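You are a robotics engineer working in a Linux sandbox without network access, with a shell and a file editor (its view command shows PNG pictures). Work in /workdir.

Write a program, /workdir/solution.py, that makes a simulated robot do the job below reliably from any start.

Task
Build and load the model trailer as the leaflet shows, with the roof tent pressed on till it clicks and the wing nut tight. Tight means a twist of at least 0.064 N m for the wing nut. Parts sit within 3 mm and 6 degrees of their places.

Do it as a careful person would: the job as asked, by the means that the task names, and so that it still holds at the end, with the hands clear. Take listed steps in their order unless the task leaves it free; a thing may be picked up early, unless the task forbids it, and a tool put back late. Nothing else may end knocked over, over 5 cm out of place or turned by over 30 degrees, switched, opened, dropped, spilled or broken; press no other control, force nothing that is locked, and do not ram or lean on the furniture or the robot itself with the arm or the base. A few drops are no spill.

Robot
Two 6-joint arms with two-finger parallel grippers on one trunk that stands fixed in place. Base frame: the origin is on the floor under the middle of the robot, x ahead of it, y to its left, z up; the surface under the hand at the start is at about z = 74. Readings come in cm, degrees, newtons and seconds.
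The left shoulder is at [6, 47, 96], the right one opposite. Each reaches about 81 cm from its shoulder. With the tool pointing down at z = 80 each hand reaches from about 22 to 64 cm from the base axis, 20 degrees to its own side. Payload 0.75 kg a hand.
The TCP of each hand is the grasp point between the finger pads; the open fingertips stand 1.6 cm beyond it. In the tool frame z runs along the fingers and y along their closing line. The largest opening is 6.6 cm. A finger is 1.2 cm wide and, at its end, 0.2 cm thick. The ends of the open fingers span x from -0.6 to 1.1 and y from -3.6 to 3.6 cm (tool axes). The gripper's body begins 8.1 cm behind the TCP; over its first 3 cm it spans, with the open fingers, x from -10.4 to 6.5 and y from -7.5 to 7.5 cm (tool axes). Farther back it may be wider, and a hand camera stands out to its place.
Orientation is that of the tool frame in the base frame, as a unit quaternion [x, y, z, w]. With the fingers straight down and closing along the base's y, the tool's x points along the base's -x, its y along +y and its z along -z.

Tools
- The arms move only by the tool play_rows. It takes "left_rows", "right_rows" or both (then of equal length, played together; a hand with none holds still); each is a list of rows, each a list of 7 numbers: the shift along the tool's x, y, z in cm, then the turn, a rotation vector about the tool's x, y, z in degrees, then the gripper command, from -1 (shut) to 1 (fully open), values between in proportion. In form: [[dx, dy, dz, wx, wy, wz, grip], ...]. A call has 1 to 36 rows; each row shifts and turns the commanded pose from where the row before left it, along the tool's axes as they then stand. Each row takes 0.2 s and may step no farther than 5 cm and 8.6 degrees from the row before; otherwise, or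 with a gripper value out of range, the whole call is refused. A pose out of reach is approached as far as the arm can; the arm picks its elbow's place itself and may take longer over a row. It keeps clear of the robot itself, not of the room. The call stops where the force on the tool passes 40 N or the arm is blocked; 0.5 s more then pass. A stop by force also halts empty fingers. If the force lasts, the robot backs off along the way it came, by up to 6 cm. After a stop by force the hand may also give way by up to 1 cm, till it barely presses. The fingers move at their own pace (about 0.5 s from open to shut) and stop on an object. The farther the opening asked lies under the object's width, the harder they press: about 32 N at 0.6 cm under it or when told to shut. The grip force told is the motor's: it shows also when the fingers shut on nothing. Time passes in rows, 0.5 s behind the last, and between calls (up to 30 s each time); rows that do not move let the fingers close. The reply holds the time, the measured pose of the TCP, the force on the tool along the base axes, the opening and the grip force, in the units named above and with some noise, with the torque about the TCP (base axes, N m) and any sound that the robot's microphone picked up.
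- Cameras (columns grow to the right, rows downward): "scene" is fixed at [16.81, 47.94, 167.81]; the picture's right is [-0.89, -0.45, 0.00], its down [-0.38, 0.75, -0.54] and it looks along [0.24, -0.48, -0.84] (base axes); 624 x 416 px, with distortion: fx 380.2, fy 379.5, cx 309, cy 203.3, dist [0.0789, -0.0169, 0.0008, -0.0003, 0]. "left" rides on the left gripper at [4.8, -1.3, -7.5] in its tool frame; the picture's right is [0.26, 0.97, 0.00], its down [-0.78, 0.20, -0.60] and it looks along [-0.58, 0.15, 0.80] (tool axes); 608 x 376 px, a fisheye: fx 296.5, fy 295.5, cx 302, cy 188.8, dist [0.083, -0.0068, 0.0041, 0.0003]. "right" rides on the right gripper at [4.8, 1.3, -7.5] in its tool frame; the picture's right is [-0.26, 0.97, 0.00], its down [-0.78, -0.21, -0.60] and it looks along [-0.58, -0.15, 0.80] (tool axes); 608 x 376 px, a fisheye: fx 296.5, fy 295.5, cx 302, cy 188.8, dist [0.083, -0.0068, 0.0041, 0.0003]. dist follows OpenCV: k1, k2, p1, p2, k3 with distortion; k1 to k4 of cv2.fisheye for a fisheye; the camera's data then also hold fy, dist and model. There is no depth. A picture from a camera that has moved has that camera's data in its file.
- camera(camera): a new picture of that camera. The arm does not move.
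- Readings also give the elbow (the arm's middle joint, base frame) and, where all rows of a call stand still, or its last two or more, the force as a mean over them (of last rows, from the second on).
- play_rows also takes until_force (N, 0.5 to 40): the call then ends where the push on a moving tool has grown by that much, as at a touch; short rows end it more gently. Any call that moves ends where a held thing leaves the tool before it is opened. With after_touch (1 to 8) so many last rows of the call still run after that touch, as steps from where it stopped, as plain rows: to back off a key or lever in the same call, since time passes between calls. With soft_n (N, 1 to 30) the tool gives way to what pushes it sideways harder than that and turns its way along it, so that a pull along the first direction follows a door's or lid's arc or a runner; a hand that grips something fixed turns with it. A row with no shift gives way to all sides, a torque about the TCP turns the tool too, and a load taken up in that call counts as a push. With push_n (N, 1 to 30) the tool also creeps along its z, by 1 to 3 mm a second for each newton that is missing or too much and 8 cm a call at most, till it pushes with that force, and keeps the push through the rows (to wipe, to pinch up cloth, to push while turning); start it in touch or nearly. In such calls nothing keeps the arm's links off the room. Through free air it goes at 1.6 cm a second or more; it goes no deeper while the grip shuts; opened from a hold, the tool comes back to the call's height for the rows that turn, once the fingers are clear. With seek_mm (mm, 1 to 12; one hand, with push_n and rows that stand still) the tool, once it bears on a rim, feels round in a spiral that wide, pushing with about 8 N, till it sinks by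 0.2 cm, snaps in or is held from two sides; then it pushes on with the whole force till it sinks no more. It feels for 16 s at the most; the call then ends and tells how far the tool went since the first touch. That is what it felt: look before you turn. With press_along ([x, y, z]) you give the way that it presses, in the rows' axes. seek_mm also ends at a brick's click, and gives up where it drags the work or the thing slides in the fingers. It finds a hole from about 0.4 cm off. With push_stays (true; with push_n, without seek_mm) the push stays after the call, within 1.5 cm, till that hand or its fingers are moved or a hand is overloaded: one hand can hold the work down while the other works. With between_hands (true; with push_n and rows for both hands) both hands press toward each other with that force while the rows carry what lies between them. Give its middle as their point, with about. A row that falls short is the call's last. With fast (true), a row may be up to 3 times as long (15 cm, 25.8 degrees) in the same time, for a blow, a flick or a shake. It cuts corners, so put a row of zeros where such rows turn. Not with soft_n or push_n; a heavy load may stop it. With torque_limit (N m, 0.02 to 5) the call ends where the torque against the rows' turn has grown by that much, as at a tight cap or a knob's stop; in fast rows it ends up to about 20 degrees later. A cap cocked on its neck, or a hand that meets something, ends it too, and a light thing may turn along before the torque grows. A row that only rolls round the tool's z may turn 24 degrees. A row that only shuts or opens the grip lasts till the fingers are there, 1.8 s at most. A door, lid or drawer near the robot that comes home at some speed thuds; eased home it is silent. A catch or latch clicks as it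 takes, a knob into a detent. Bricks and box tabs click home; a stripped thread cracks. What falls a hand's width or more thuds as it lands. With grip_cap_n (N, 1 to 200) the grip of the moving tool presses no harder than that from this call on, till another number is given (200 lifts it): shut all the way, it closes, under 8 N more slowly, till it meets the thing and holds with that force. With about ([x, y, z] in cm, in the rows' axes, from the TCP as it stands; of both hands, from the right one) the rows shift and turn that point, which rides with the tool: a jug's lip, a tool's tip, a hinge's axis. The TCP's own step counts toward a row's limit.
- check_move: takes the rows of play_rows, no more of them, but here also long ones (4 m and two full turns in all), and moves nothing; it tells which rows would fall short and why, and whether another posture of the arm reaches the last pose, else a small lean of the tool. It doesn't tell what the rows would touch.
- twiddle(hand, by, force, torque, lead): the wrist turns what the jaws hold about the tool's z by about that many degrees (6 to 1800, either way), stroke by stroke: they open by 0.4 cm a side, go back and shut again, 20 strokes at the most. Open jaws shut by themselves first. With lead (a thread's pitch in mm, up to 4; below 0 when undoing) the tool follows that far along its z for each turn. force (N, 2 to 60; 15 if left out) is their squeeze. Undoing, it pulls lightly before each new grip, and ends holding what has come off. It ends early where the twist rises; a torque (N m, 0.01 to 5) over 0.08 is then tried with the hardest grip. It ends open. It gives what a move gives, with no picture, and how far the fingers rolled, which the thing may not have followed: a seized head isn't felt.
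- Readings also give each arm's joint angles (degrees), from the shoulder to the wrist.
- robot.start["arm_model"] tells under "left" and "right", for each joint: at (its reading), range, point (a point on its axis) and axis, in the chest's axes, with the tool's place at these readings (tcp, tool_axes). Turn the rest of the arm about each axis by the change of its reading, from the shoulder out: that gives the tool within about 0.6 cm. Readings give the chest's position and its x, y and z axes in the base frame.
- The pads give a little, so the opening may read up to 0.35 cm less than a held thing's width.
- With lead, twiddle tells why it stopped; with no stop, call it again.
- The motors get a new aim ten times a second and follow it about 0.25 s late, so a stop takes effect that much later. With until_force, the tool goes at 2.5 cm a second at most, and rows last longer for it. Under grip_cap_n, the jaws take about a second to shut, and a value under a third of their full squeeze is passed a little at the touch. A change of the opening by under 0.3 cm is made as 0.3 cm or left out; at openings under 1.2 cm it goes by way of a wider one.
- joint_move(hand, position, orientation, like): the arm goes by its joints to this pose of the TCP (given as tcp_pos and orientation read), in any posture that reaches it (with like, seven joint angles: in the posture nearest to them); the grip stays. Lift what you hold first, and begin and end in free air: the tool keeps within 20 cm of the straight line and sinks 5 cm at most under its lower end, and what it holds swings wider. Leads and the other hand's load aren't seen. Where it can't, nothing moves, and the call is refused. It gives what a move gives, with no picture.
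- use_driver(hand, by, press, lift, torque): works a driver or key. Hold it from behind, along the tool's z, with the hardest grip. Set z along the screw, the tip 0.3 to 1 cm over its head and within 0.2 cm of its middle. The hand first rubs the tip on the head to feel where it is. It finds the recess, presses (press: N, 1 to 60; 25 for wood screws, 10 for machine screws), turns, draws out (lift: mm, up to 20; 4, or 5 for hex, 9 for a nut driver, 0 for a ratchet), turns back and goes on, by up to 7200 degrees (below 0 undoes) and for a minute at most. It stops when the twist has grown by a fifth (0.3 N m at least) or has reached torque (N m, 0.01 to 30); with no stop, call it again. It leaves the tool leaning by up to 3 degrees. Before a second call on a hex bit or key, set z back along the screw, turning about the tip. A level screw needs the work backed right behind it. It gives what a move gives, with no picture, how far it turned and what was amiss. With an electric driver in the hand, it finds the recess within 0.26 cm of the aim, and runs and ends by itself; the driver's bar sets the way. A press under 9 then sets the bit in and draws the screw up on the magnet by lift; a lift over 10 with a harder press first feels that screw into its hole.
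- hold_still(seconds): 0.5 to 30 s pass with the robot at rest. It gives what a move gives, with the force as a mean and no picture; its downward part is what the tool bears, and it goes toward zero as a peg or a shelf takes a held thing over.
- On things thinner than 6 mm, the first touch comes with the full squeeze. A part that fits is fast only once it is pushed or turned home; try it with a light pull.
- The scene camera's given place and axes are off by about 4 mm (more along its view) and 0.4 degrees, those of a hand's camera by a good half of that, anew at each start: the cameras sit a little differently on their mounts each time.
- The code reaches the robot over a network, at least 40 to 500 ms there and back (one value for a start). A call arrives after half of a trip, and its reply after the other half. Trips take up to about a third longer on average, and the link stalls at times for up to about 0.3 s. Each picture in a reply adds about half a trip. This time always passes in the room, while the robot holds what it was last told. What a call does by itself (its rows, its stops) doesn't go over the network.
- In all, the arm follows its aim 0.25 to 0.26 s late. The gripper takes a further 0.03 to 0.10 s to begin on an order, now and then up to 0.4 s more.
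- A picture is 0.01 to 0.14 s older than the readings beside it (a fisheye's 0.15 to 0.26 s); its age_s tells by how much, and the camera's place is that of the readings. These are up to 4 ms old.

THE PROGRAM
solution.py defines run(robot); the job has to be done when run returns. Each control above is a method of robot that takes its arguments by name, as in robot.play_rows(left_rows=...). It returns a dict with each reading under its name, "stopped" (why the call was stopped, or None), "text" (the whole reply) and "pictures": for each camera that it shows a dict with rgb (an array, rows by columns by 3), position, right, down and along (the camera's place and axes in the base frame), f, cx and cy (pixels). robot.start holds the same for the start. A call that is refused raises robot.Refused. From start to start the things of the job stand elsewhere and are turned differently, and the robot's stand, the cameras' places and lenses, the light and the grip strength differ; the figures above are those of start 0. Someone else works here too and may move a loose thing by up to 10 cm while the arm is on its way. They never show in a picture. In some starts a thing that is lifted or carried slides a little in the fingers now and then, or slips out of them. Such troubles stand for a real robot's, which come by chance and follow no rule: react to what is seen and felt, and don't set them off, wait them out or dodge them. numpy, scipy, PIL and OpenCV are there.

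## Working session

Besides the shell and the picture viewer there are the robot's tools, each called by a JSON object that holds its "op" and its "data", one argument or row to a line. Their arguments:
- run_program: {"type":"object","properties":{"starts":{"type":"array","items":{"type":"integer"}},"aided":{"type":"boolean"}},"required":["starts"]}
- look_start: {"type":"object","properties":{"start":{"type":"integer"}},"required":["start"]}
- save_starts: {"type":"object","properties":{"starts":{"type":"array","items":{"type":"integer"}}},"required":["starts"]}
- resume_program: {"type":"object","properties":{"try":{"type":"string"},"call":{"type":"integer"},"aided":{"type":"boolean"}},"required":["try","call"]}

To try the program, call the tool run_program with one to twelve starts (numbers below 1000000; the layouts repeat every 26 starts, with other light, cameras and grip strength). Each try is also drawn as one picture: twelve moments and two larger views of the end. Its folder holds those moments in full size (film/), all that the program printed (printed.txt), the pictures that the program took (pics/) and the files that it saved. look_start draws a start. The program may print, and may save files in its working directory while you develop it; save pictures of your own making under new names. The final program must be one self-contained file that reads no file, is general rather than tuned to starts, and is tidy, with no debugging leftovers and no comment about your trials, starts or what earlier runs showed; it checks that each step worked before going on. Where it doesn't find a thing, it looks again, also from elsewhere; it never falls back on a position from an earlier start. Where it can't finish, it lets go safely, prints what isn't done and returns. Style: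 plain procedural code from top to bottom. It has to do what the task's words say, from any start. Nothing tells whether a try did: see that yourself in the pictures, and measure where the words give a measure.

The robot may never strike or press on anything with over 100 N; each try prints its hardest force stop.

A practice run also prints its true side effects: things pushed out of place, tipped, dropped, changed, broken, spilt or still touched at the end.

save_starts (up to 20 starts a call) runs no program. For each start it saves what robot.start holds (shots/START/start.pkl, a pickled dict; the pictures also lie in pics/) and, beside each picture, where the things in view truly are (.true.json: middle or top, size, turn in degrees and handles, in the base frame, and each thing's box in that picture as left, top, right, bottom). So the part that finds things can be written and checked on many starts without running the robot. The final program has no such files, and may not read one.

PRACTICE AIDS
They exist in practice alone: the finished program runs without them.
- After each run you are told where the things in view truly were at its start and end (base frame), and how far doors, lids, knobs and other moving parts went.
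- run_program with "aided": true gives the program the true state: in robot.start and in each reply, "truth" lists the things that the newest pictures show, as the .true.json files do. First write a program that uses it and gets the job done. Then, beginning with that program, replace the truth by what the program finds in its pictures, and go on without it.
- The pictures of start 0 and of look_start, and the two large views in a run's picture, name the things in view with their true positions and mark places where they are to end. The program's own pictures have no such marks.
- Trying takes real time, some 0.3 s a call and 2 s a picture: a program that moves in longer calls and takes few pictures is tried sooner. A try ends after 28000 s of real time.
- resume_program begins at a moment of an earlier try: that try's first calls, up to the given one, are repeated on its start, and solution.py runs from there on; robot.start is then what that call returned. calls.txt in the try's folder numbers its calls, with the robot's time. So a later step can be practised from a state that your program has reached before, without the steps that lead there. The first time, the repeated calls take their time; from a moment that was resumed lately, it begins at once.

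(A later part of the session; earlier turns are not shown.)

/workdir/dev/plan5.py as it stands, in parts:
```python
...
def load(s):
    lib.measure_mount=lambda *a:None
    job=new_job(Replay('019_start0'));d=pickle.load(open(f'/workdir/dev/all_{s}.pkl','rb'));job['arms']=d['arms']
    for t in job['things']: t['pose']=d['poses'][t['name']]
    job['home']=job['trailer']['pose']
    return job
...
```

```bash
cd /workdir; python3 - <<'E'
import glob, json
f=sorted(glob.glob('/workdir/runs/034_start196/pics/*.png'),key=lambda p:int(p.split('/')[-1].split('_')[0]))
print(len(f))
print([p.split('/')[-1][:-4] for p in f if 'scene' in p])
print([p.split('/')[-1][:-4] for p in f][-80:])
print(open(f[-1][:-4]+'.json').read()[:900])
E
sed -n 440,979p runs/034_start196/calls.txt | awk '{printf "%s:%s:%s ", $1,$2,substr($4,1,4)} END{print ""}' | fold -w 220
```

```text
233
['000_scene']
['714_right', '720_right', '726_right', '727_left', '733_right', '734_left', '740_right', '742_right', '745_right', '748_right', '754_right', '759_right', '760_left', '777_right', '778_left', '782_right', '783_left', '801_right', '802_left', '806_right', '807_left', '824_right', '825_left', '832_right', '833_left', '839_right', '840_left', '843_right', '844_left', '853_right', '854_left', '860_right', '862_right', '864_right', '867_right', '873_right', '881_right', '882_left', '891_right', '892_left', '898_right', '899_left', '905_right', '907_right', '909_right', '912_right', '918_right', '924_right', '925_left', '931_right', '932_left', '949_right', '950_left', '954_right', '955_left', '966_right', '967_left', '971_right', '972_left', '977_right', '978_left', '985_right', '986_left', '1001_right', '1002_left', '1008_right', '1010_right', '1013_left', '1015_left', '1017_left', '1020_right', '1022_right',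 '1024_right', '1025_right', '1028_right', '1030_right', '1032_right', '1034_right', '1036_right', '1038_right']
{"position": [45.3, -7.25, 102.37], "right": [-0.5222, -0.8209, -0.2311], "down": [-0.8483, 0.4723, 0.2391], "along": [-0.0872, 0.3209, -0.9431], "f": 296.5, "cx": 302.0, "cy": 188.8, "fy": 295.5, "dist": [0.083, -0.0068, 0.0041, 0.0003], "model": "fisheye", "age_s": 0.187}
440:912.4:came 441:914.1:play 442:915.7:play 443:916.0:came 444:918.5:play 445:920.0:play 446:921.4:play 447:922.9:play 448:924.8:play 449:928.5:play 450:929.0:came 451:931.1:play 452:932.7:play 453:934.2:play 454:934.5:
came 455:936.4:play 456:937.8:play 457:939.3:play 458:940.7:play 459:942.2:play 460:943.6:play 461:945.0:play 462:946.5:play 463:947.9:play 464:949.4:play 465:950.6:play 466:952.0:play 467:953.5:play 468:954.9:play 469:9
56.5:play 470:958.4:play 471:960.0:play 472:960.3:came 473:962.4:play 474:963.6:play 475:969.9:play 476:970.2:came 477:970.9:came 478:972.9:play 479:974.3:play 480:975.7:play 481:977.2:play 482:978.6:play 483:980.1:play 
484:981.5:play 485:982.9:play 486:984.4:play 487:985.8:play 488:987.2:play 489:988.7:play 490:990.3:play 491:992.0:play 492:992.3:came 493:993.0:came 494:995.1:play 495:996.5:play 496:997.7:play 497:998.1:came 498:998.8:
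came 499:1000.8:play 500:1002.1:play 501:1003.5:play 502:1005.0:play 503:1006.4:play 504:1007.8:play 505:1009.3:play 506:1010.5:play 507:1011.9:play 508:1013.4:play 509:1014.8:play 510:1015.1:came 511:1015.9:came 512:101
8.0:play 513:1019.5:play 514:1020.7:play 515:1021.0:came 516:1021.8:came 517:1023.7:play 518:1025.0:play 519:1026.4:play 520:1027.9:play 521:1029.1:play 522:1030.7:play 523:1032.2:play 524:1033.8:play 525:1034.1:came 526
:1034.9:came 527:1037.0:play 528:1038.5:play 529:1039.9:play 530:1044.4:play 531:1053.4:play 532:1054.8:play 533:1056.2:play 534:1056.6:came 535:1057.3:came 536:1059.2:play 537:1060.6:play 538:1062.2:play 539:1064.1:play
 540:1064.4:came 541:1065.2:came 542:1067.3:play 543:1068.8:play 544:1069.1:came 545:1069.8:came 546:1071.8:play 547:1073.2:play 548:1074.6:play 549:1076.1:play 550:1077.3:play 551:1078.9:play 552:1080.4:play 553:1080.7:
came 554:1081.4:came 555:1083.5:play 556:1085.0:play 557:1086.4:play 558:1086.8:came 559:1087.5:came 560:1089.4:play 561:1090.8:play 562:1092.4:play 563:1093.9:play 564:1095.5:play 565:1095.8:came 566:1096.6:came 567:109
8.8:play 568:1100.2:play 569:1100.6:came 570:1101.3:came 571:1103.2:play 572:1104.6:play 573:1105.9:play 574:1107.3:play 575:1108.7:play 576:1110.2:play 577:1111.6:play 578:1112.9:play 579:1114.3:play 580:1115.8:play 581
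:1117.2:play 582:1118.6:play 583:1120.1:play 584:1121.3:play 585:1123.0:play 586:1124.6:play 587:1126.4:play 588:1126.7:came 589:1127.5:came 590:1129.7:play 591:1131.1:play 592:1131.4:came 593:1132.2:came 594:1134.3:play
 595:1135.5:play 596:1137.1:play 597:1138.8:play 598:1139.1:came 599:1139.8:came 600:1141.9:play 601:1143.3:play 602:1144.6:play 603:1144.9:came 604:1145.6:came 605:1147.3:play 606:1148.8:play 607:1150.4:play 608:1152.0:
play 609:1152.4:came 610:1153.1:came 611:1155.2:play 612:1156.6:play 613:1164.1:play 614:1169.6:play 615:1171.1:play 616:1172.4:play 617:1172.7:came 618:1173.4:came 619:1175.3:play 620:1176.7:play 621:1178.4:play 622:117
9.8:play 623:1181.2:play 624:1182.7:play 625:1184.3:play 626:1186.0:play 627:1186.5:came 628:1187.2:came 629:1189.2:play 630:1190.6:play 631:1192.1:play 632:1192.4:came 633:1193.1:came 634:1195.0:play 635:1196.4:play 636
:1197.9:play 637:1199.3:play 638:1200.8:play 639:1202.2:play 640:1203.7:play 641:1205.1:play 642:1206.7:play 643:1208.4:play 644:1210.0:play 645:1210.3:came 646:1211.0:came 647:1215.5:play 648:1216.8:play 649:1218.8:play
 650:1220.5:play 651:1221.9:play 652:1222.2:came 653:1230.8:play 654:1231.1:came 655:1237.8:play 656:1241.9:play 657:1242.2:came 658:1244.3:play 659:1246.1:play 660:1246.5:came 661:1248.6:play 662:1250.0:play 663:1251.5:
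play 664:1253.4:play 665:1261.5:play 666:1261.8:came 667:1263.8:play 668:1265.2:play 669:1274.2:play 670:1275.6:play 671:1277.0:play 672:1277.3:came 673:1278.2:came 674:1280.2:play 675:1281.7:play 676:1283.3:play 677:128
5.0:play 678:1286.6:play 679:1287.0:came 680:1287.7:came 681:1296.1:play 682:1297.5:play 683:1299.6:play 684:1301.3:play 685:1302.9:play 686:1303.2:came 687:1306.2:play 688:1306.5:came 689:1314.3:play 690:1314.6:came 691
:1316.6:play 692:1318.4:play 693:1318.7:came 694:1320.9:play 695:1322.3:play 696:1323.8:play 697:1325.7:play 698:1330.2:play 699:1330.5:came 700:1332.2:play 701:1333.6:play 702:1335.1:play 703:1342.2:play 704:1342.5:came
 705:1343.3:came 706:1345.5:play 707:1346.9:play 708:1348.3:play 709:1349.8:play 710:1351.2:play 711:1352.6:play 712:1354.1:play 713:1355.5:play 714:1356.9:play 715:1358.4:play 716:1359.8:play 717:1361.2:play 718:1362.7:
play 719:1364.1:play 720:1366.0:play 721:1367.6:play 722:1367.9:came 723:1368.7:came 724:1371.0:play 725:1372.4:play 726:1373.8:play 727:1374.2:came 728:1375.0:came 729:1377.1:play 730:1378.5:play 731:1380.0:play 732:138
1.4:play 733:1382.8:play 734:1384.3:play 735:1385.7:play 736:1387.2:play 737:1388.6:play 738:1390.0:play 739:1391.5:play 740:1392.9:play 741:1394.4:play 742:1395.8:play 743:1397.5:play 744:1399.1:play 745:1399.4:came 746
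:1400.2:came 747:1402.4:play 748:1404.0:play 749:1405.4:play 750:1405.7:came 751:1406.6:came 752:1408.8:play 753:1410.2:play 754:1411.9:play 755:1413.3:play 756:1414.7:play 757:1416.2:play 758:1417.6:play 759:1419.0:play
 760:1420.5:play 761:1421.9:play 762:1423.2:play 763:1424.9:play 764:1426.3:play 765:1427.6:play 766:1429.0:play 767:1430.7:play 768:1431.0:came 769:1431.8:came 770:1433.9:play 771:1435.3:play 772:1441.0:play 773:1448.2:
play 774:1449.6:play 775:1451.0:play 776:1451.3:came 777:1452.1:came 778:1454.1:play 779:1455.5:play 780:1457.2:play 781:1458.8:play 782:1459.1:came 783:1459.9:came 784:1462.1:play 785:1463.6:play 786:1463.9:came 787:146
4.7:came 788:1466.7:play 789:1468.1:play 790:1469.6:play 791:1471.0:play 792:1472.5:play 793:1473.9:play 794:1475.5:play 795:1477.0:play 796:1477.3:came 797:1478.1:came 798:1484.6:play 799:1485.9:play 800:1488.0:play 801
:1489.6:play 802:1491.3:play 803:1491.6:came 804:1498.1:play 805:1498.4:came 806:1514.2:play 807:1514.5:came 808:1516.4:play 809:1518.2:play 810:1518.5:came 811:1520.6:play 812:1521.8:play 813:1523.2:play 814:1525.2:play
 815:1530.7:play 816:1531.0:came 817:1532.9:play 818:1534.2:play 819:1535.4:play 820:1541.4:play 821:1542.8:play 822:1544.3:play 823:1544.6:came 824:1545.4:came 825:1547.3:play 826:1548.8:play 827:1550.2:play 828:1551.6:
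play 829:1553.1:play 830:1554.7:play 831:1556.1:play 832:1557.6:play 833:1557.9:came 834:1558.7:came 835:1560.6:play 836:1562.0:play 837:1563.5:play 838:1565.1:play 839:1566.6:play 840:1566.9:came 841:1567.6:came 842:157
2.4:play 843:1573.9:play 844:1575.9:play 845:1577.6:play 846:1579.2:play 847:1579.6:came 848:1588.3:play 849:1588.7:came 850:1596.2:play 851:1596.5:came 852:1598.4:play 853:1600.2:play 854:1600.6:came 855:1602.6:play 856
:1604.0:play 857:1605.5:play 858:1607.6:play 859:1612.9:play 860:1613.3:came 861:1615.3:play 862:1620.8:play 863:1622.2:play 864:1623.7:play 865:1624.0:came 866:1624.7:came 867:1627.0:play 868:1628.2:play 869:1629.8:play
 870:1631.5:play 871:1633.1:play 872:1633.4:came 873:1634.2:came 874:1636.2:play 875:1637.6:play 876:1639.2:play 877:1640.7:play 878:1642.1:play 879:1643.5:play 880:1645.0:play 881:1646.4:play 882:1647.9:play 883:1649.3:
play 884:1650.7:play 885:1652.2:play 886:1653.6:play 887:1655.0:play 888:1656.7:play 889:1658.3:play 890:1658.6:came 891:1659.3:came 892:1661.5:play 893:1663.0:play 894:1664.2:play 895:1664.5:came 896:1665.2:came 897:166
7.2:play 898:1668.6:play 899:1670.0:play 900:1671.5:play 901:1672.9:play 902:1674.3:play 903:1675.8:play 904:1677.0:play 905:1678.5:play 906:1680.1:play 907:1680.4:came 908:1681.1:came 909:1683.3:play 910:1684.7:play 911
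:1686.1:play 912:1686.5:came 913:1687.1:came 914:1689.1:play 915:1690.5:play 916:1692.0:play 917:1693.6:play 918:1693.9:came 919:1694.7:came 920:1696.8:play 921:1698.3:play 922:1699.5:play 923:1704.2:play 924:1709.6:play
 925:1710.0:came 926:1710.7:came 927:1712.9:play 928:1714.2:play 929:1715.6:play 930:1717.0:play 931:1718.5:play 932:1719.9:play 933:1721.3:play 934:1722.8:play 935:1724.2:play 936:1725.7:play 937:1727.1:play 938:1728.7:
play 939:1730.3:play 940:1732.0:play 941:1732.3:came 942:1733.0:came 943:1738.4:play 944:1739.9:play 945:1741.9:play 946:1743.8:play 947:1745.4:play 948:1745.7:came 949:1750.1:play 950:1750.5:came 951:1755.2:play 952:176
1.1:play 953:1761.4:came 954:1766.2:play 955:1766.5:came 956:1772.5:play 957:1772.8:came 958:1777.3:play 959:1781.0:play 960:1781.3:came 961:1785.9:play 962:1786.2:came 963:1792.0:play 964:1792.4:came 965:1794.7:came 966
:1802.6:play 967:1802.9:came 968:1807.6:play 969:1807.9:came 970:1813.8:play 971:1814.1:came 972:1822.4:play 973:1822.7:came 974:1827.0:play 975:1827.4:came 976:1833.0:play 977:1833.3:came 978:1841.1:play 979:1846.8:play
 
```

View /workdir/runs/034_start196/film.png

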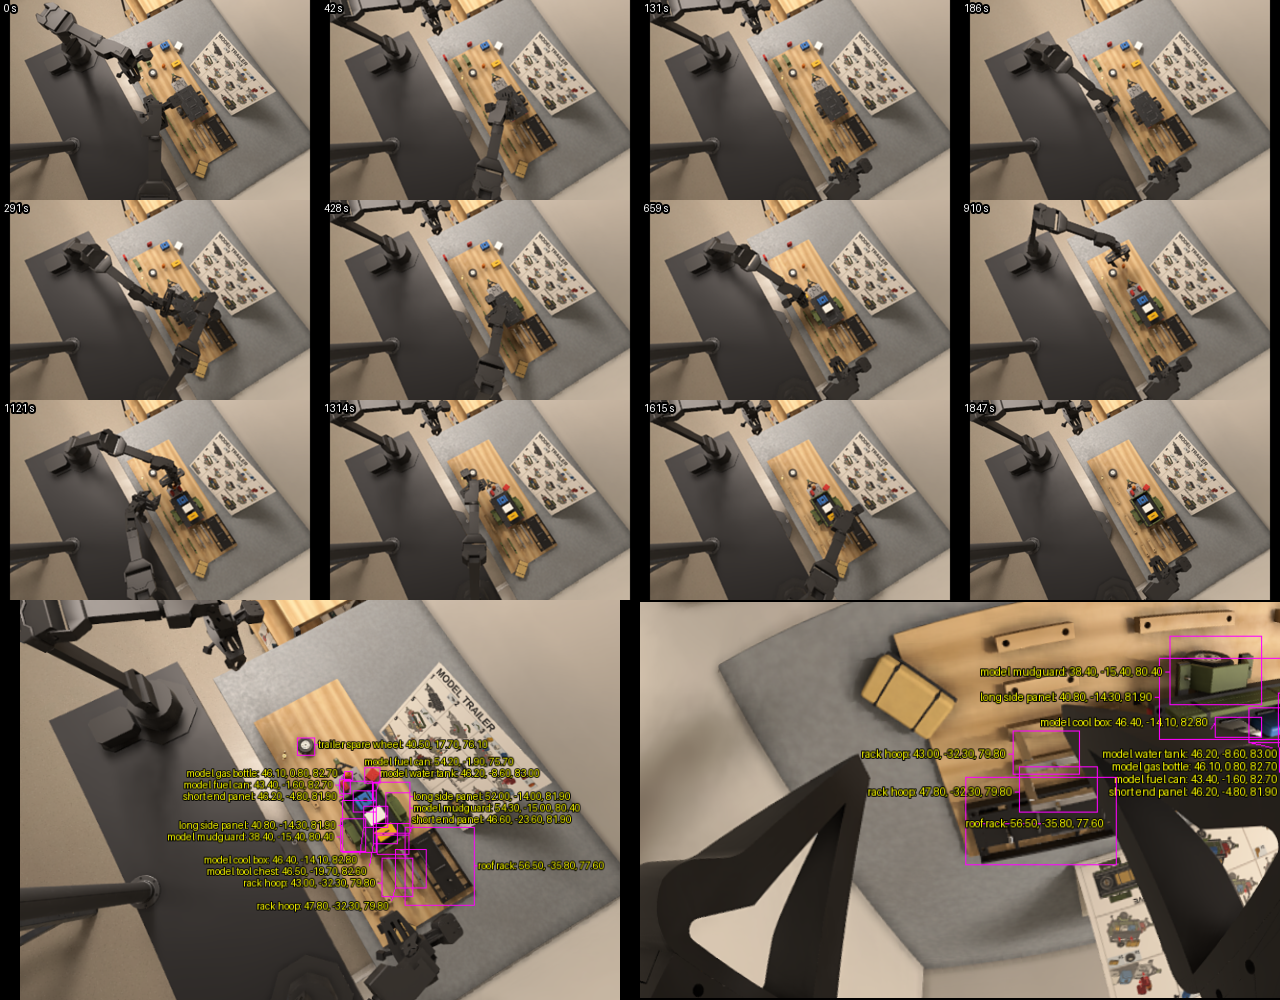

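```bash
cd /workdir; python3 - <<'E'
import glob, json, cv2, numpy as np
f=sorted(glob.glob('/workdir/runs/034_start196/pics/*.png'),key=lambda p:int(p.split('/')[-1].split('_')[0]))
sel=[p for p in f if 480<=int(p.split('/')[-1].split('_')[0])<=760]
for p in sel:
    j=json.load(open(p[:-4]+'.json'))
    print(p.split('/')[-1][:-4], np.round(j['position'],0).tolist(), np.round(j['along'],1).tolist(), end=' | ')
print(len(sel))
def mont(sel,name):
    t=[]
    for p in sel:
        im=cv2.resize(cv2.imread(p),(380,235)); cv2.putText(im,p.split('/')[-1][:-4],(4,16),0,0.55,(0,255,255),2); t.append(im)
    while len(t)%5: t.append(np.zeros_like(t[0]))
    cv2.imwrite(name,np.vstack([np.hstack(t[i:i+5]) for i in range(0,len(t),5)]))
mont(sel[:30],'/workdir/v/f196a.png'); mont(sel[30:60],'/workdir/v/f196b.png')
E
```

```text
481_left [44.0, -0.0, 99.0] [-0.1, 0.3, -1.0] | 484_left [41.0, 1.0, 99.0] [-0.1, -0.3, -1.0] | 488_left [49.0, 19.0, 92.0] [-0.3, 0.2, -0.9] | 491_left [50.0, 19.0, 89.0] [-0.3, 0.2, -0.9] | 498_left [47.0, -1.0, 94.0] [-0.1, 0.3, -0.9] | 502_left [47.0, -1.0, 92.0] [-0.1, 0.3, -0.9] | 521_left [47.0, -1.0, 91.0] [-0.1, 0.3, -0.9] | 525_left [47.0, -1.0, 92.0] [-0.1, 0.3, -0.9] | 526_right [53.0, -11.0, 97.0] [-0.4, 0.2, -0.9] | 541_left [47.0, -1.0, 91.0] [-0.1, 0.3, -0.9] | 542_right [53.0, -11.0, 97.0] [-0.4, 0.2, -0.9] | 546_left [47.0, -1.0, 92.0] [-0.1, 0.3, -0.9] | 547_right [53.0, -11.0, 97.0] [-0.4, 0.2, -0.9] | 560_left [47.0, -1.0, 91.0] [-0.1, 0.3, -0.9] | 561_right [53.0, -11.0, 97.0] [-0.4, 0.2, -0.9] | 565_left [47.0, -1.0, 92.0] [-0.1, 0.3, -0.9] | 566_right [53.0, -11.0, 97.0] [-0.4, 0.2, -0.9] | 575_left [47.0, -1.0, 91.0] [-0.1, 0.3, -0.9] | 576_right [53.0, -11.0, 97.0] [-0.4, 0.2, -0.9] | 584_left [47.0, -1.0, 92.0] [-0.1, 0.3, -0.9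] | 585_right [29.0, 1.0, 103.0] [0.4, -0.1, -0.9] | 591_left [47.0, -1.0, 91.0] [-0.1, 0.3, -0.9] | 592_right [29.0, 1.0, 103.0] [0.4, -0.1, -0.9] | 595_left [47.0, -1.0, 92.0] [-0.1, 0.3, -0.9] | 596_right [29.0, 1.0, 103.0] [0.4, -0.1, -0.9] | 604_left [47.0, -1.0, 91.0] [-0.1, 0.3, -0.9] | 605_right [29.0, 1.0, 102.0] [0.4, -0.1, -0.9] | 609_left [47.0, -1.0, 92.0] [-0.1, 0.3, -0.9] | 610_right [29.0, 1.0, 102.0] [0.4, -0.1, -0.9] | 616_left [47.0, -1.0, 91.0] [-0.1, 0.3, -0.9] | 617_right [29.0, 1.0, 102.0] [0.4, -0.1, -0.9] | 620_left [47.0, -1.0, 91.0] [-0.1, 0.3, -0.9] | 621_right [29.0, 1.0, 102.0] [0.4, -0.1, -0.9] | 640_left [47.0, -1.0, 91.0] [-0.1, 0.3, -0.9] | 641_right [29.0, 1.0, 102.0] [0.4, -0.1, -0.9] | 644_left [47.0, -1.0, 92.0] [-0.1, 0.3, -0.9] | 645_right [29.0, 1.0, 102.0] [0.4, -0.1, -0.9] | 650_left [47.0, -1.0, 91.0] [-0.1, 0.3, -0.9] | 651_right [29.0, 1.0, 102.0] [0.4, -0.1, -0.9] | 655_left [47.0, -1.0, 92.0] [-0.1, 0.3, -0.9] | 656_right [29.0, 1.0, 102.0] [0.4, -0.1, -0.9] | 661_left [47.0, -1.0, 91.0] [-0.1, 0.3, -0.9] | 662_right [29.0, 1.0, 102.0] [0.4, -0.1, -0.9] | 669_left [47.0, -1.0, 92.0] [-0.1, 0.3, -0.9] | 670_right [41.0, -16.0, 95.0] [0.3, 0.8, -0.4] | 680_left [47.0, -1.0, 91.0] [-0.1, 0.3, -0.9] | 681_right [41.0, -16.0, 95.0] [0.3, 0.8, -0.4] | 685_left [47.0, -1.0, 92.0] [-0.1, 0.3, -0.9] | 686_right [42.0, -16.0, 95.0] [0.3, 0.8, -0.4] | 698_left [47.0, -1.0, 91.0] [-0.1, 0.3, -0.9] | 699_right [42.0, -16.0, 95.0] [0.3, 0.8, -0.4] | 705_left [47.0, 1.0, 98.0] [-0.1, 0.3, -0.9] | 707_left [44.0, 4.0, 99.0] [-0.1, -0.3, -0.9] | 710_right [33.0, -20.0, 94.0] [0.1, 0.5, -0.9] | 714_right [33.0, -20.0, 90.0] [0.1, 0.5, -0.9] | 720_right [53.0, -10.0, 94.0] [-0.1, -0.5, -0.8] | 726_right [53.0, -10.0, 93.0] [-0.1, -0.5, -0.8]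 | 727_left [31.0, -15.0, 100.0] [0.6, 0.2, -0.8] | 733_right [53.0, -10.0, 91.0] [-0.1, -0.6, -0.8] | 734_left [31.0, -15.0, 100.0] [0.6, 0.2, -0.8] | 740_right [54.0, -11.0, 98.0] [-0.1, -0.6, -0.8] | 742_right [51.0, -15.0, 99.0] [0.0, -0.2, -1.0] | 745_right [33.0, -2.0, 93.0] [0.1, 0.6, -0.8] | 748_right [33.0, -1.0, 88.0] [0.1, 0.6, -0.8] | 754_right [40.0, -19.0, 94.0] [0.1, 0.6, -0.8] | 759_right [40.0, -20.0, 92.0] [0.1, 0.6, -0.8] | 760_left [16.0, -8.0, 91.0] [1.0, -0.1, 0.1] | 67
```

View /workdir/v/f196a.png

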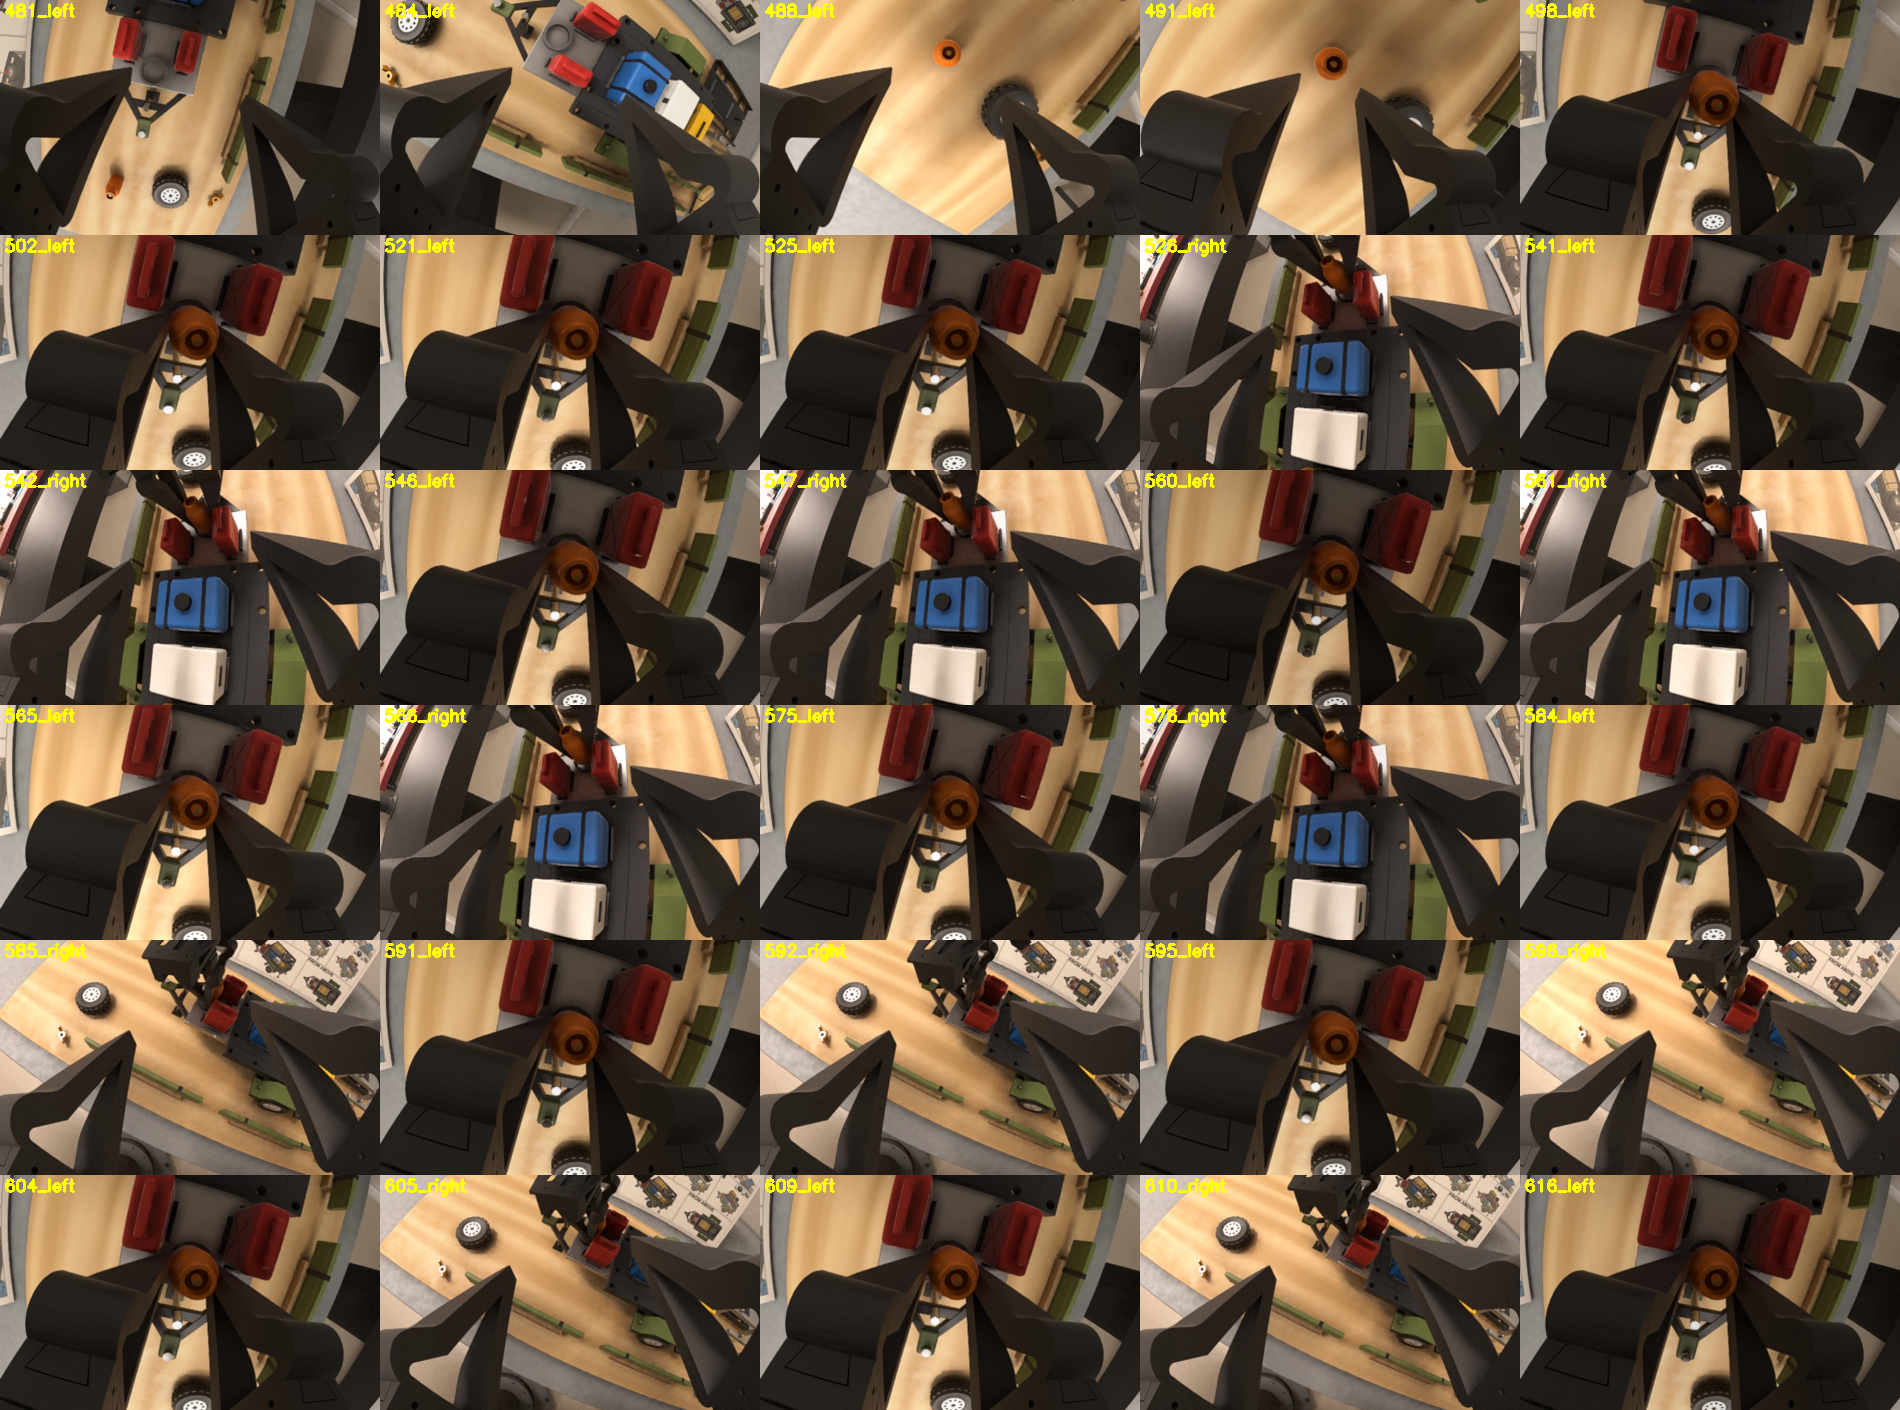

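View /workdir/v/f196b.png

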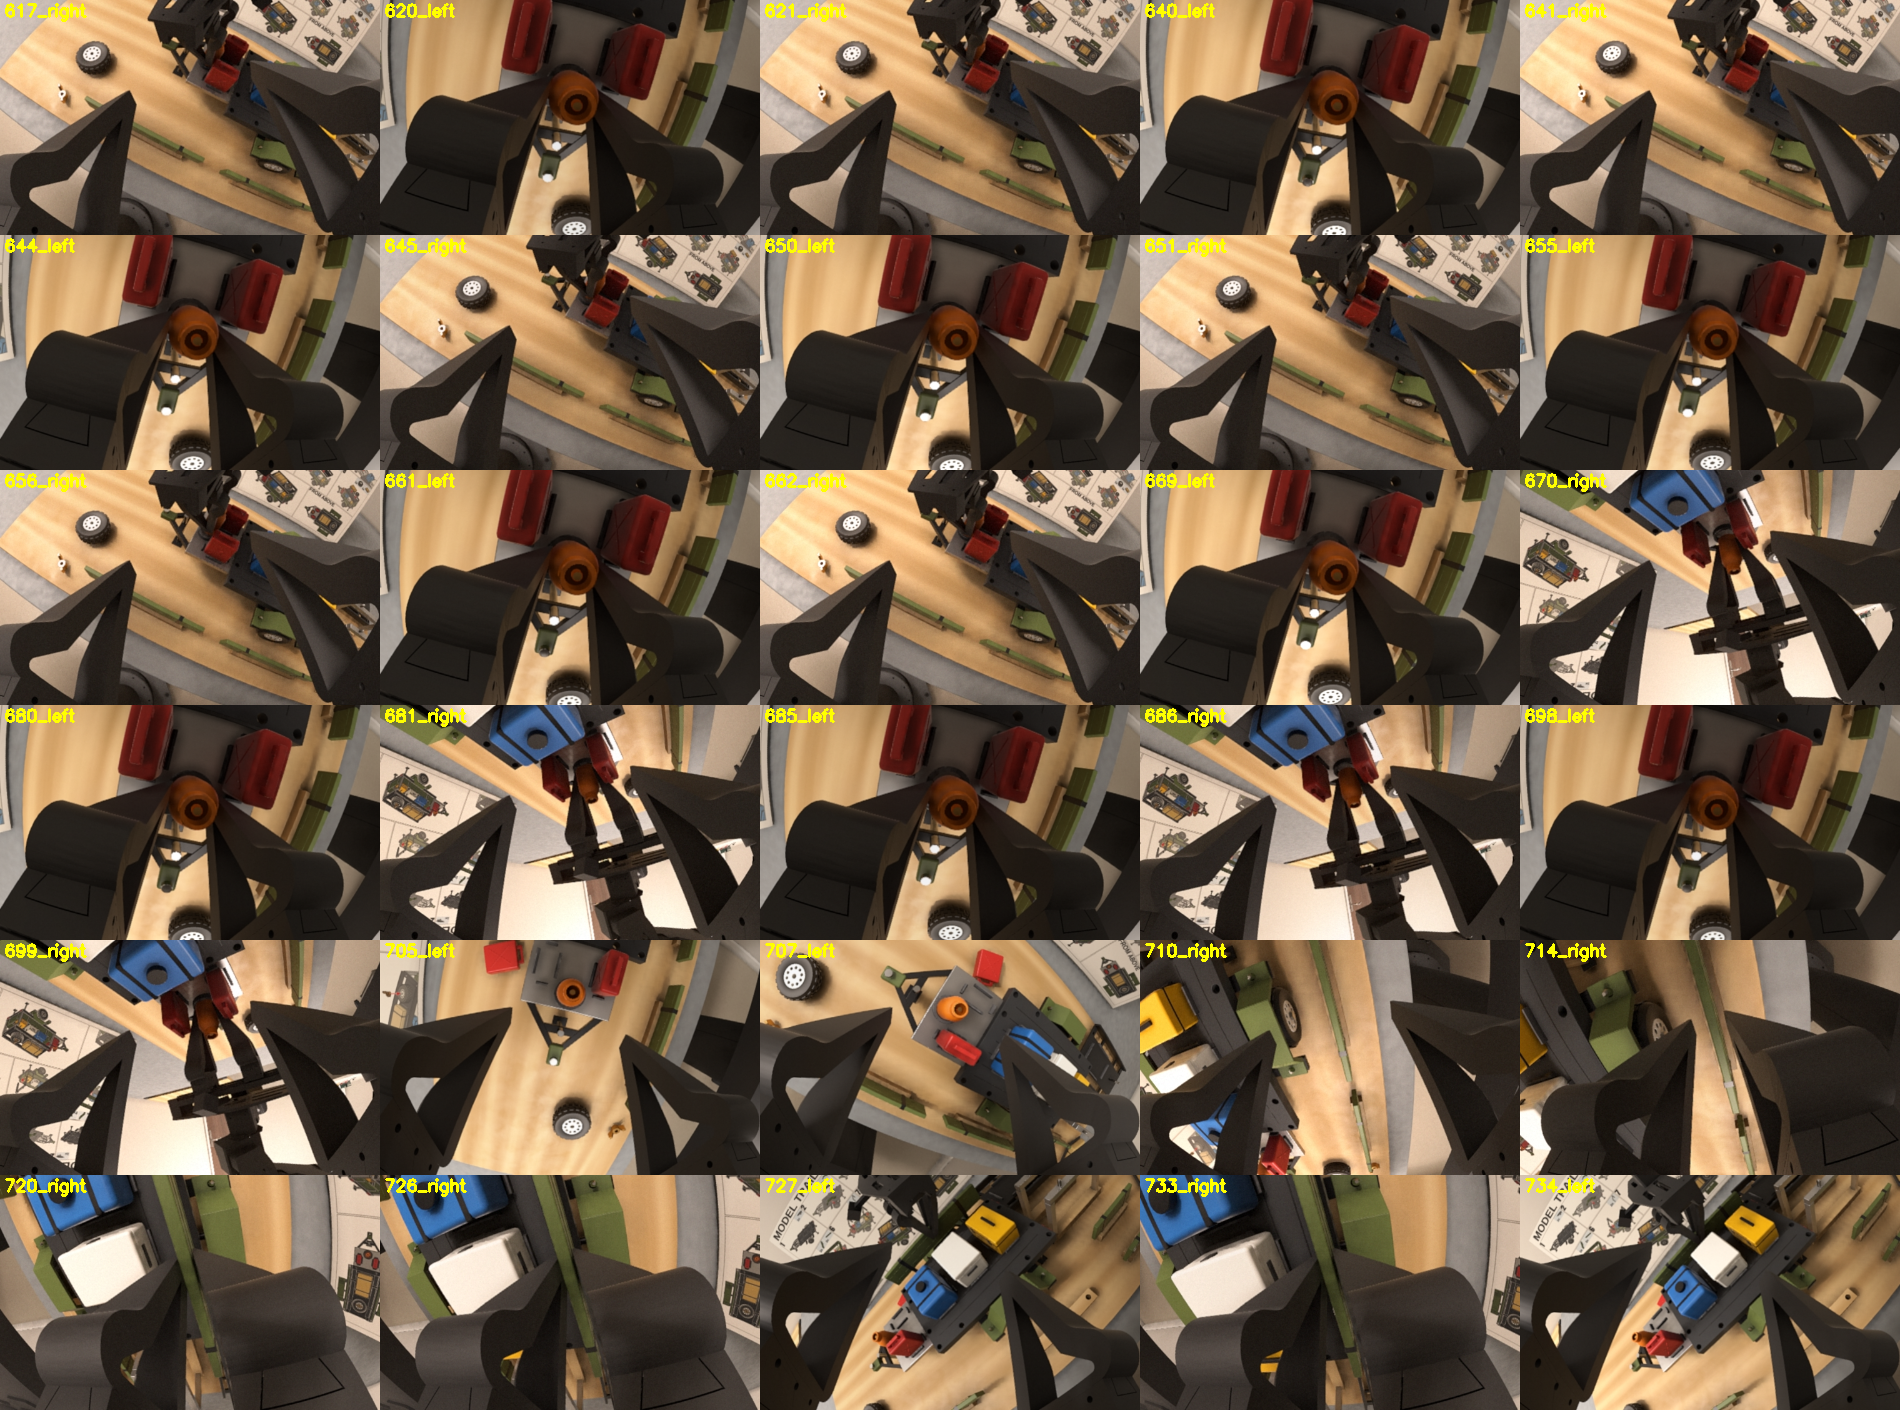

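```bash
cd /workdir; python3 - <<'E'
import glob, json, cv2, numpy as np
f=sorted(glob.glob('/workdir/runs/034_start196/pics/*.png'),key=lambda p:int(p.split('/')[-1].split('_')[0]))
sel=[p for p in f if int(p.split('/')[-1].split('_')[0])>=1008]
t=[]
for p in sel:
    im=cv2.resize(cv2.imread(p),(456,282)); cv2.putText(im,p.split('/')[-1][:-4],(4,16),0,0.55,(0,255,255),2); t.append(im)
while len(t)%4: t.append(np.zeros_like(t[0]))
cv2.imwrite('/workdir/v/f196c.png',np.vstack([np.hstack(t[i:i+4]) for i in range(0,len(t),4)]))
E
wc -l src/*; grep -n "^def " solution.py | awk -F'[ (]' '{printf "%s%s ", $1,$2} END{print ""}' | fold -w 200
```

```text
   117 src/10_geometry.py
    94 src/20_shapes.py
   171 src/25_models.py
   179 src/30_vision.py
   177 src/40_arms.py
   127 src/45_space.py
   133 src/50_sight.py
   391 src/55_find.py
   281 src/60_plan.py
   375 src/70_hands.py
   261 src/75_insert.py
    81 src/78_check.py
   247 src/80_steps.py
    93 src/90_job.py
  2727 total
20:defframe 28:defturn 37:defflat 41:defraised 45:defbacked 49:definverse 53:defcarry 57:deffrom_twist 61:defto_twist 65:defgap 71:defblend 75:defyaw_of 79:deftilt_of 83:defunit 88:defskew 92:defadjoi
nt 98:defspread 102:defto_pixels 125:defblock 133:defslab 137:defring 142:deflathe 147:defpeg 151:defstrut 156:defcircle_mark 161:defstrap_marks 170:defmake_shape 203:defjoined 224:defpocket 233:deftr
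ailer_model 255:defboard_model 267:deftank_model 273:defcooler_model 281:defchest_model 287:defcan_model 291:defbottle_model 297:defmudguard_model 308:defpanel_model 314:defside_model 318:defend_model
 322:defhoop_model 331:defrack_model 344:deftent_model 350:defwheel_model 357:defnut_model 365:deffinger_model 377:deffinger_solids 392:defmake_view 402:defin_picture 407:defhidden 425:defvisible_edge
s 436:defproject_edges 449:defedge_peaks 468:defpull_to_peaks 475:defbest_guess 488:defedge_maps 502:defnearness 511:defsearch_pose 529:defrefine_pose 554:deffit_pose 579:defother_hand 583:defelbow_po
se 587:defarm_pose 593:defarm_joints 608:defstrain 615:defread_joints 624:defnew_arm 632:deftool_pose 637:defnote_reply 647:defplay 669:defbearing_on 674:deffollow 699:defline_path 706:defswing_path 7
15:defglide 719:defsettle 732:defrelax 738:defset_opening 751:defskin 763:defgripper_model 773:defheight_map 791:defheights_over 796:defheadroom 801:deffinger_points 806:defclearance 815:deflimb_point
s 823:defwithin_reach 830:deftravel_path 851:deftravel 859:defpointing 864:defpark 875:defcamera_frame 880:defseen_from 886:defmeasure_mount 897:deffinger_blockers 901:defholder_blockers 906:defaim_vi
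ew 915:deftake_view 923:deflook_pose 940:deffind_board 963:defcalibrate 986:defwrist_doubt 991:defsighting 997:defblockers 1022:defcolours_of 1031:defsuits 1042:defsurface_pixels 1050:defrough_poses 1
075:defon_trailer 1079:defmove_trailer 1084:defloaded_trailer 1088:deffind_large 1098:defground_height 1105:defrested 1111:deflaid_on 1116:deftipped 1128:defrest_guesses 1142:deftable_grid 1148:defgri
d_edges 1162:deffrom_above 1180:defspot_scores 1200:deflikely_spots 1210:defagree 1229:defbest_views 1242:defdoubt_about 1248:defspinless 1254:deflocate 1273:deflengthwise 1280:defunexplained 1291:def
comb 1331:defsightings_in 1347:defsurvey 1371:deffind_parts 1438:defstrikes_body 1444:defgrasps_of 1455:defhold_costs 1471:defseat_costs 1480:deflikenesses 1486:defrelay_poses 1519:defcramping 1535:de
fmove_of 1541:defair_costs 1549:defhandover 1563:deftakers_of 1579:defplan_move 1627:deffree_shifts 1639:defway_out 1649:defgrip_cost 1658:defbetter_spots 1678:defnamed 1682:defheld_pose 1686:deflook 
1694:defin_holder 1700:defsight_stock 1708:defsight 1725:defsight_ends 1734:defsight_load 1750:deflevel_trailer 1755:defsight_trailer 1773:defnearer_hand 1777:defviews_round 1788:defsearch_trailer 179
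8:defsearch 1819:defbacked_clear 1827:defreachable 1831:defroomy_opening 1840:defwithdraw 1848:defclose_on 1861:defgrip 1888:deftake 1899:defholding 1908:defcarrying_pose 1913:defcarry_to 1926:deflet_
go 1935:defset_down 1950:defspare_place 1959:defhand_over 1982:defdragging_pose 2002:defdrag_free 2042:deffeet_of 2047:defmisses 2053:defload_doubt 2059:deffoot_doubt 2071:defpost_witness 2104:defsigh
t_across 2122:defsight_both 2133:defheight_over 2137:defhover 2148:deflower 2158:defwork_down 2169:defclicked 2173:defpress_home 2184:defin_reach 2192:deflower_in 2215:defbring_over 2232:definsert 225
7:defput_back 2283:defaim_by_trailer 2292:defsupport 2299:defseat_evidence 2313:defborne_out 2317:defsits 2337:definspect 2361:defreach_costs 2373:defbest_stand 2392:deftrailer_grasp 2408:defdraw_trai
ler 2443:defroll 2449:defbear_down 2457:deftighten 2468:defon_stud 2473:defcentred 2479:defwings_grasp 2485:defscrew_down 2513:deffasten 2535:defput_on 2564:deffit_part 2614:defnew_job 2632:defundone 
2638:defmake_room 2647:defbuild 2660:deffinish 2671:defrun 
```

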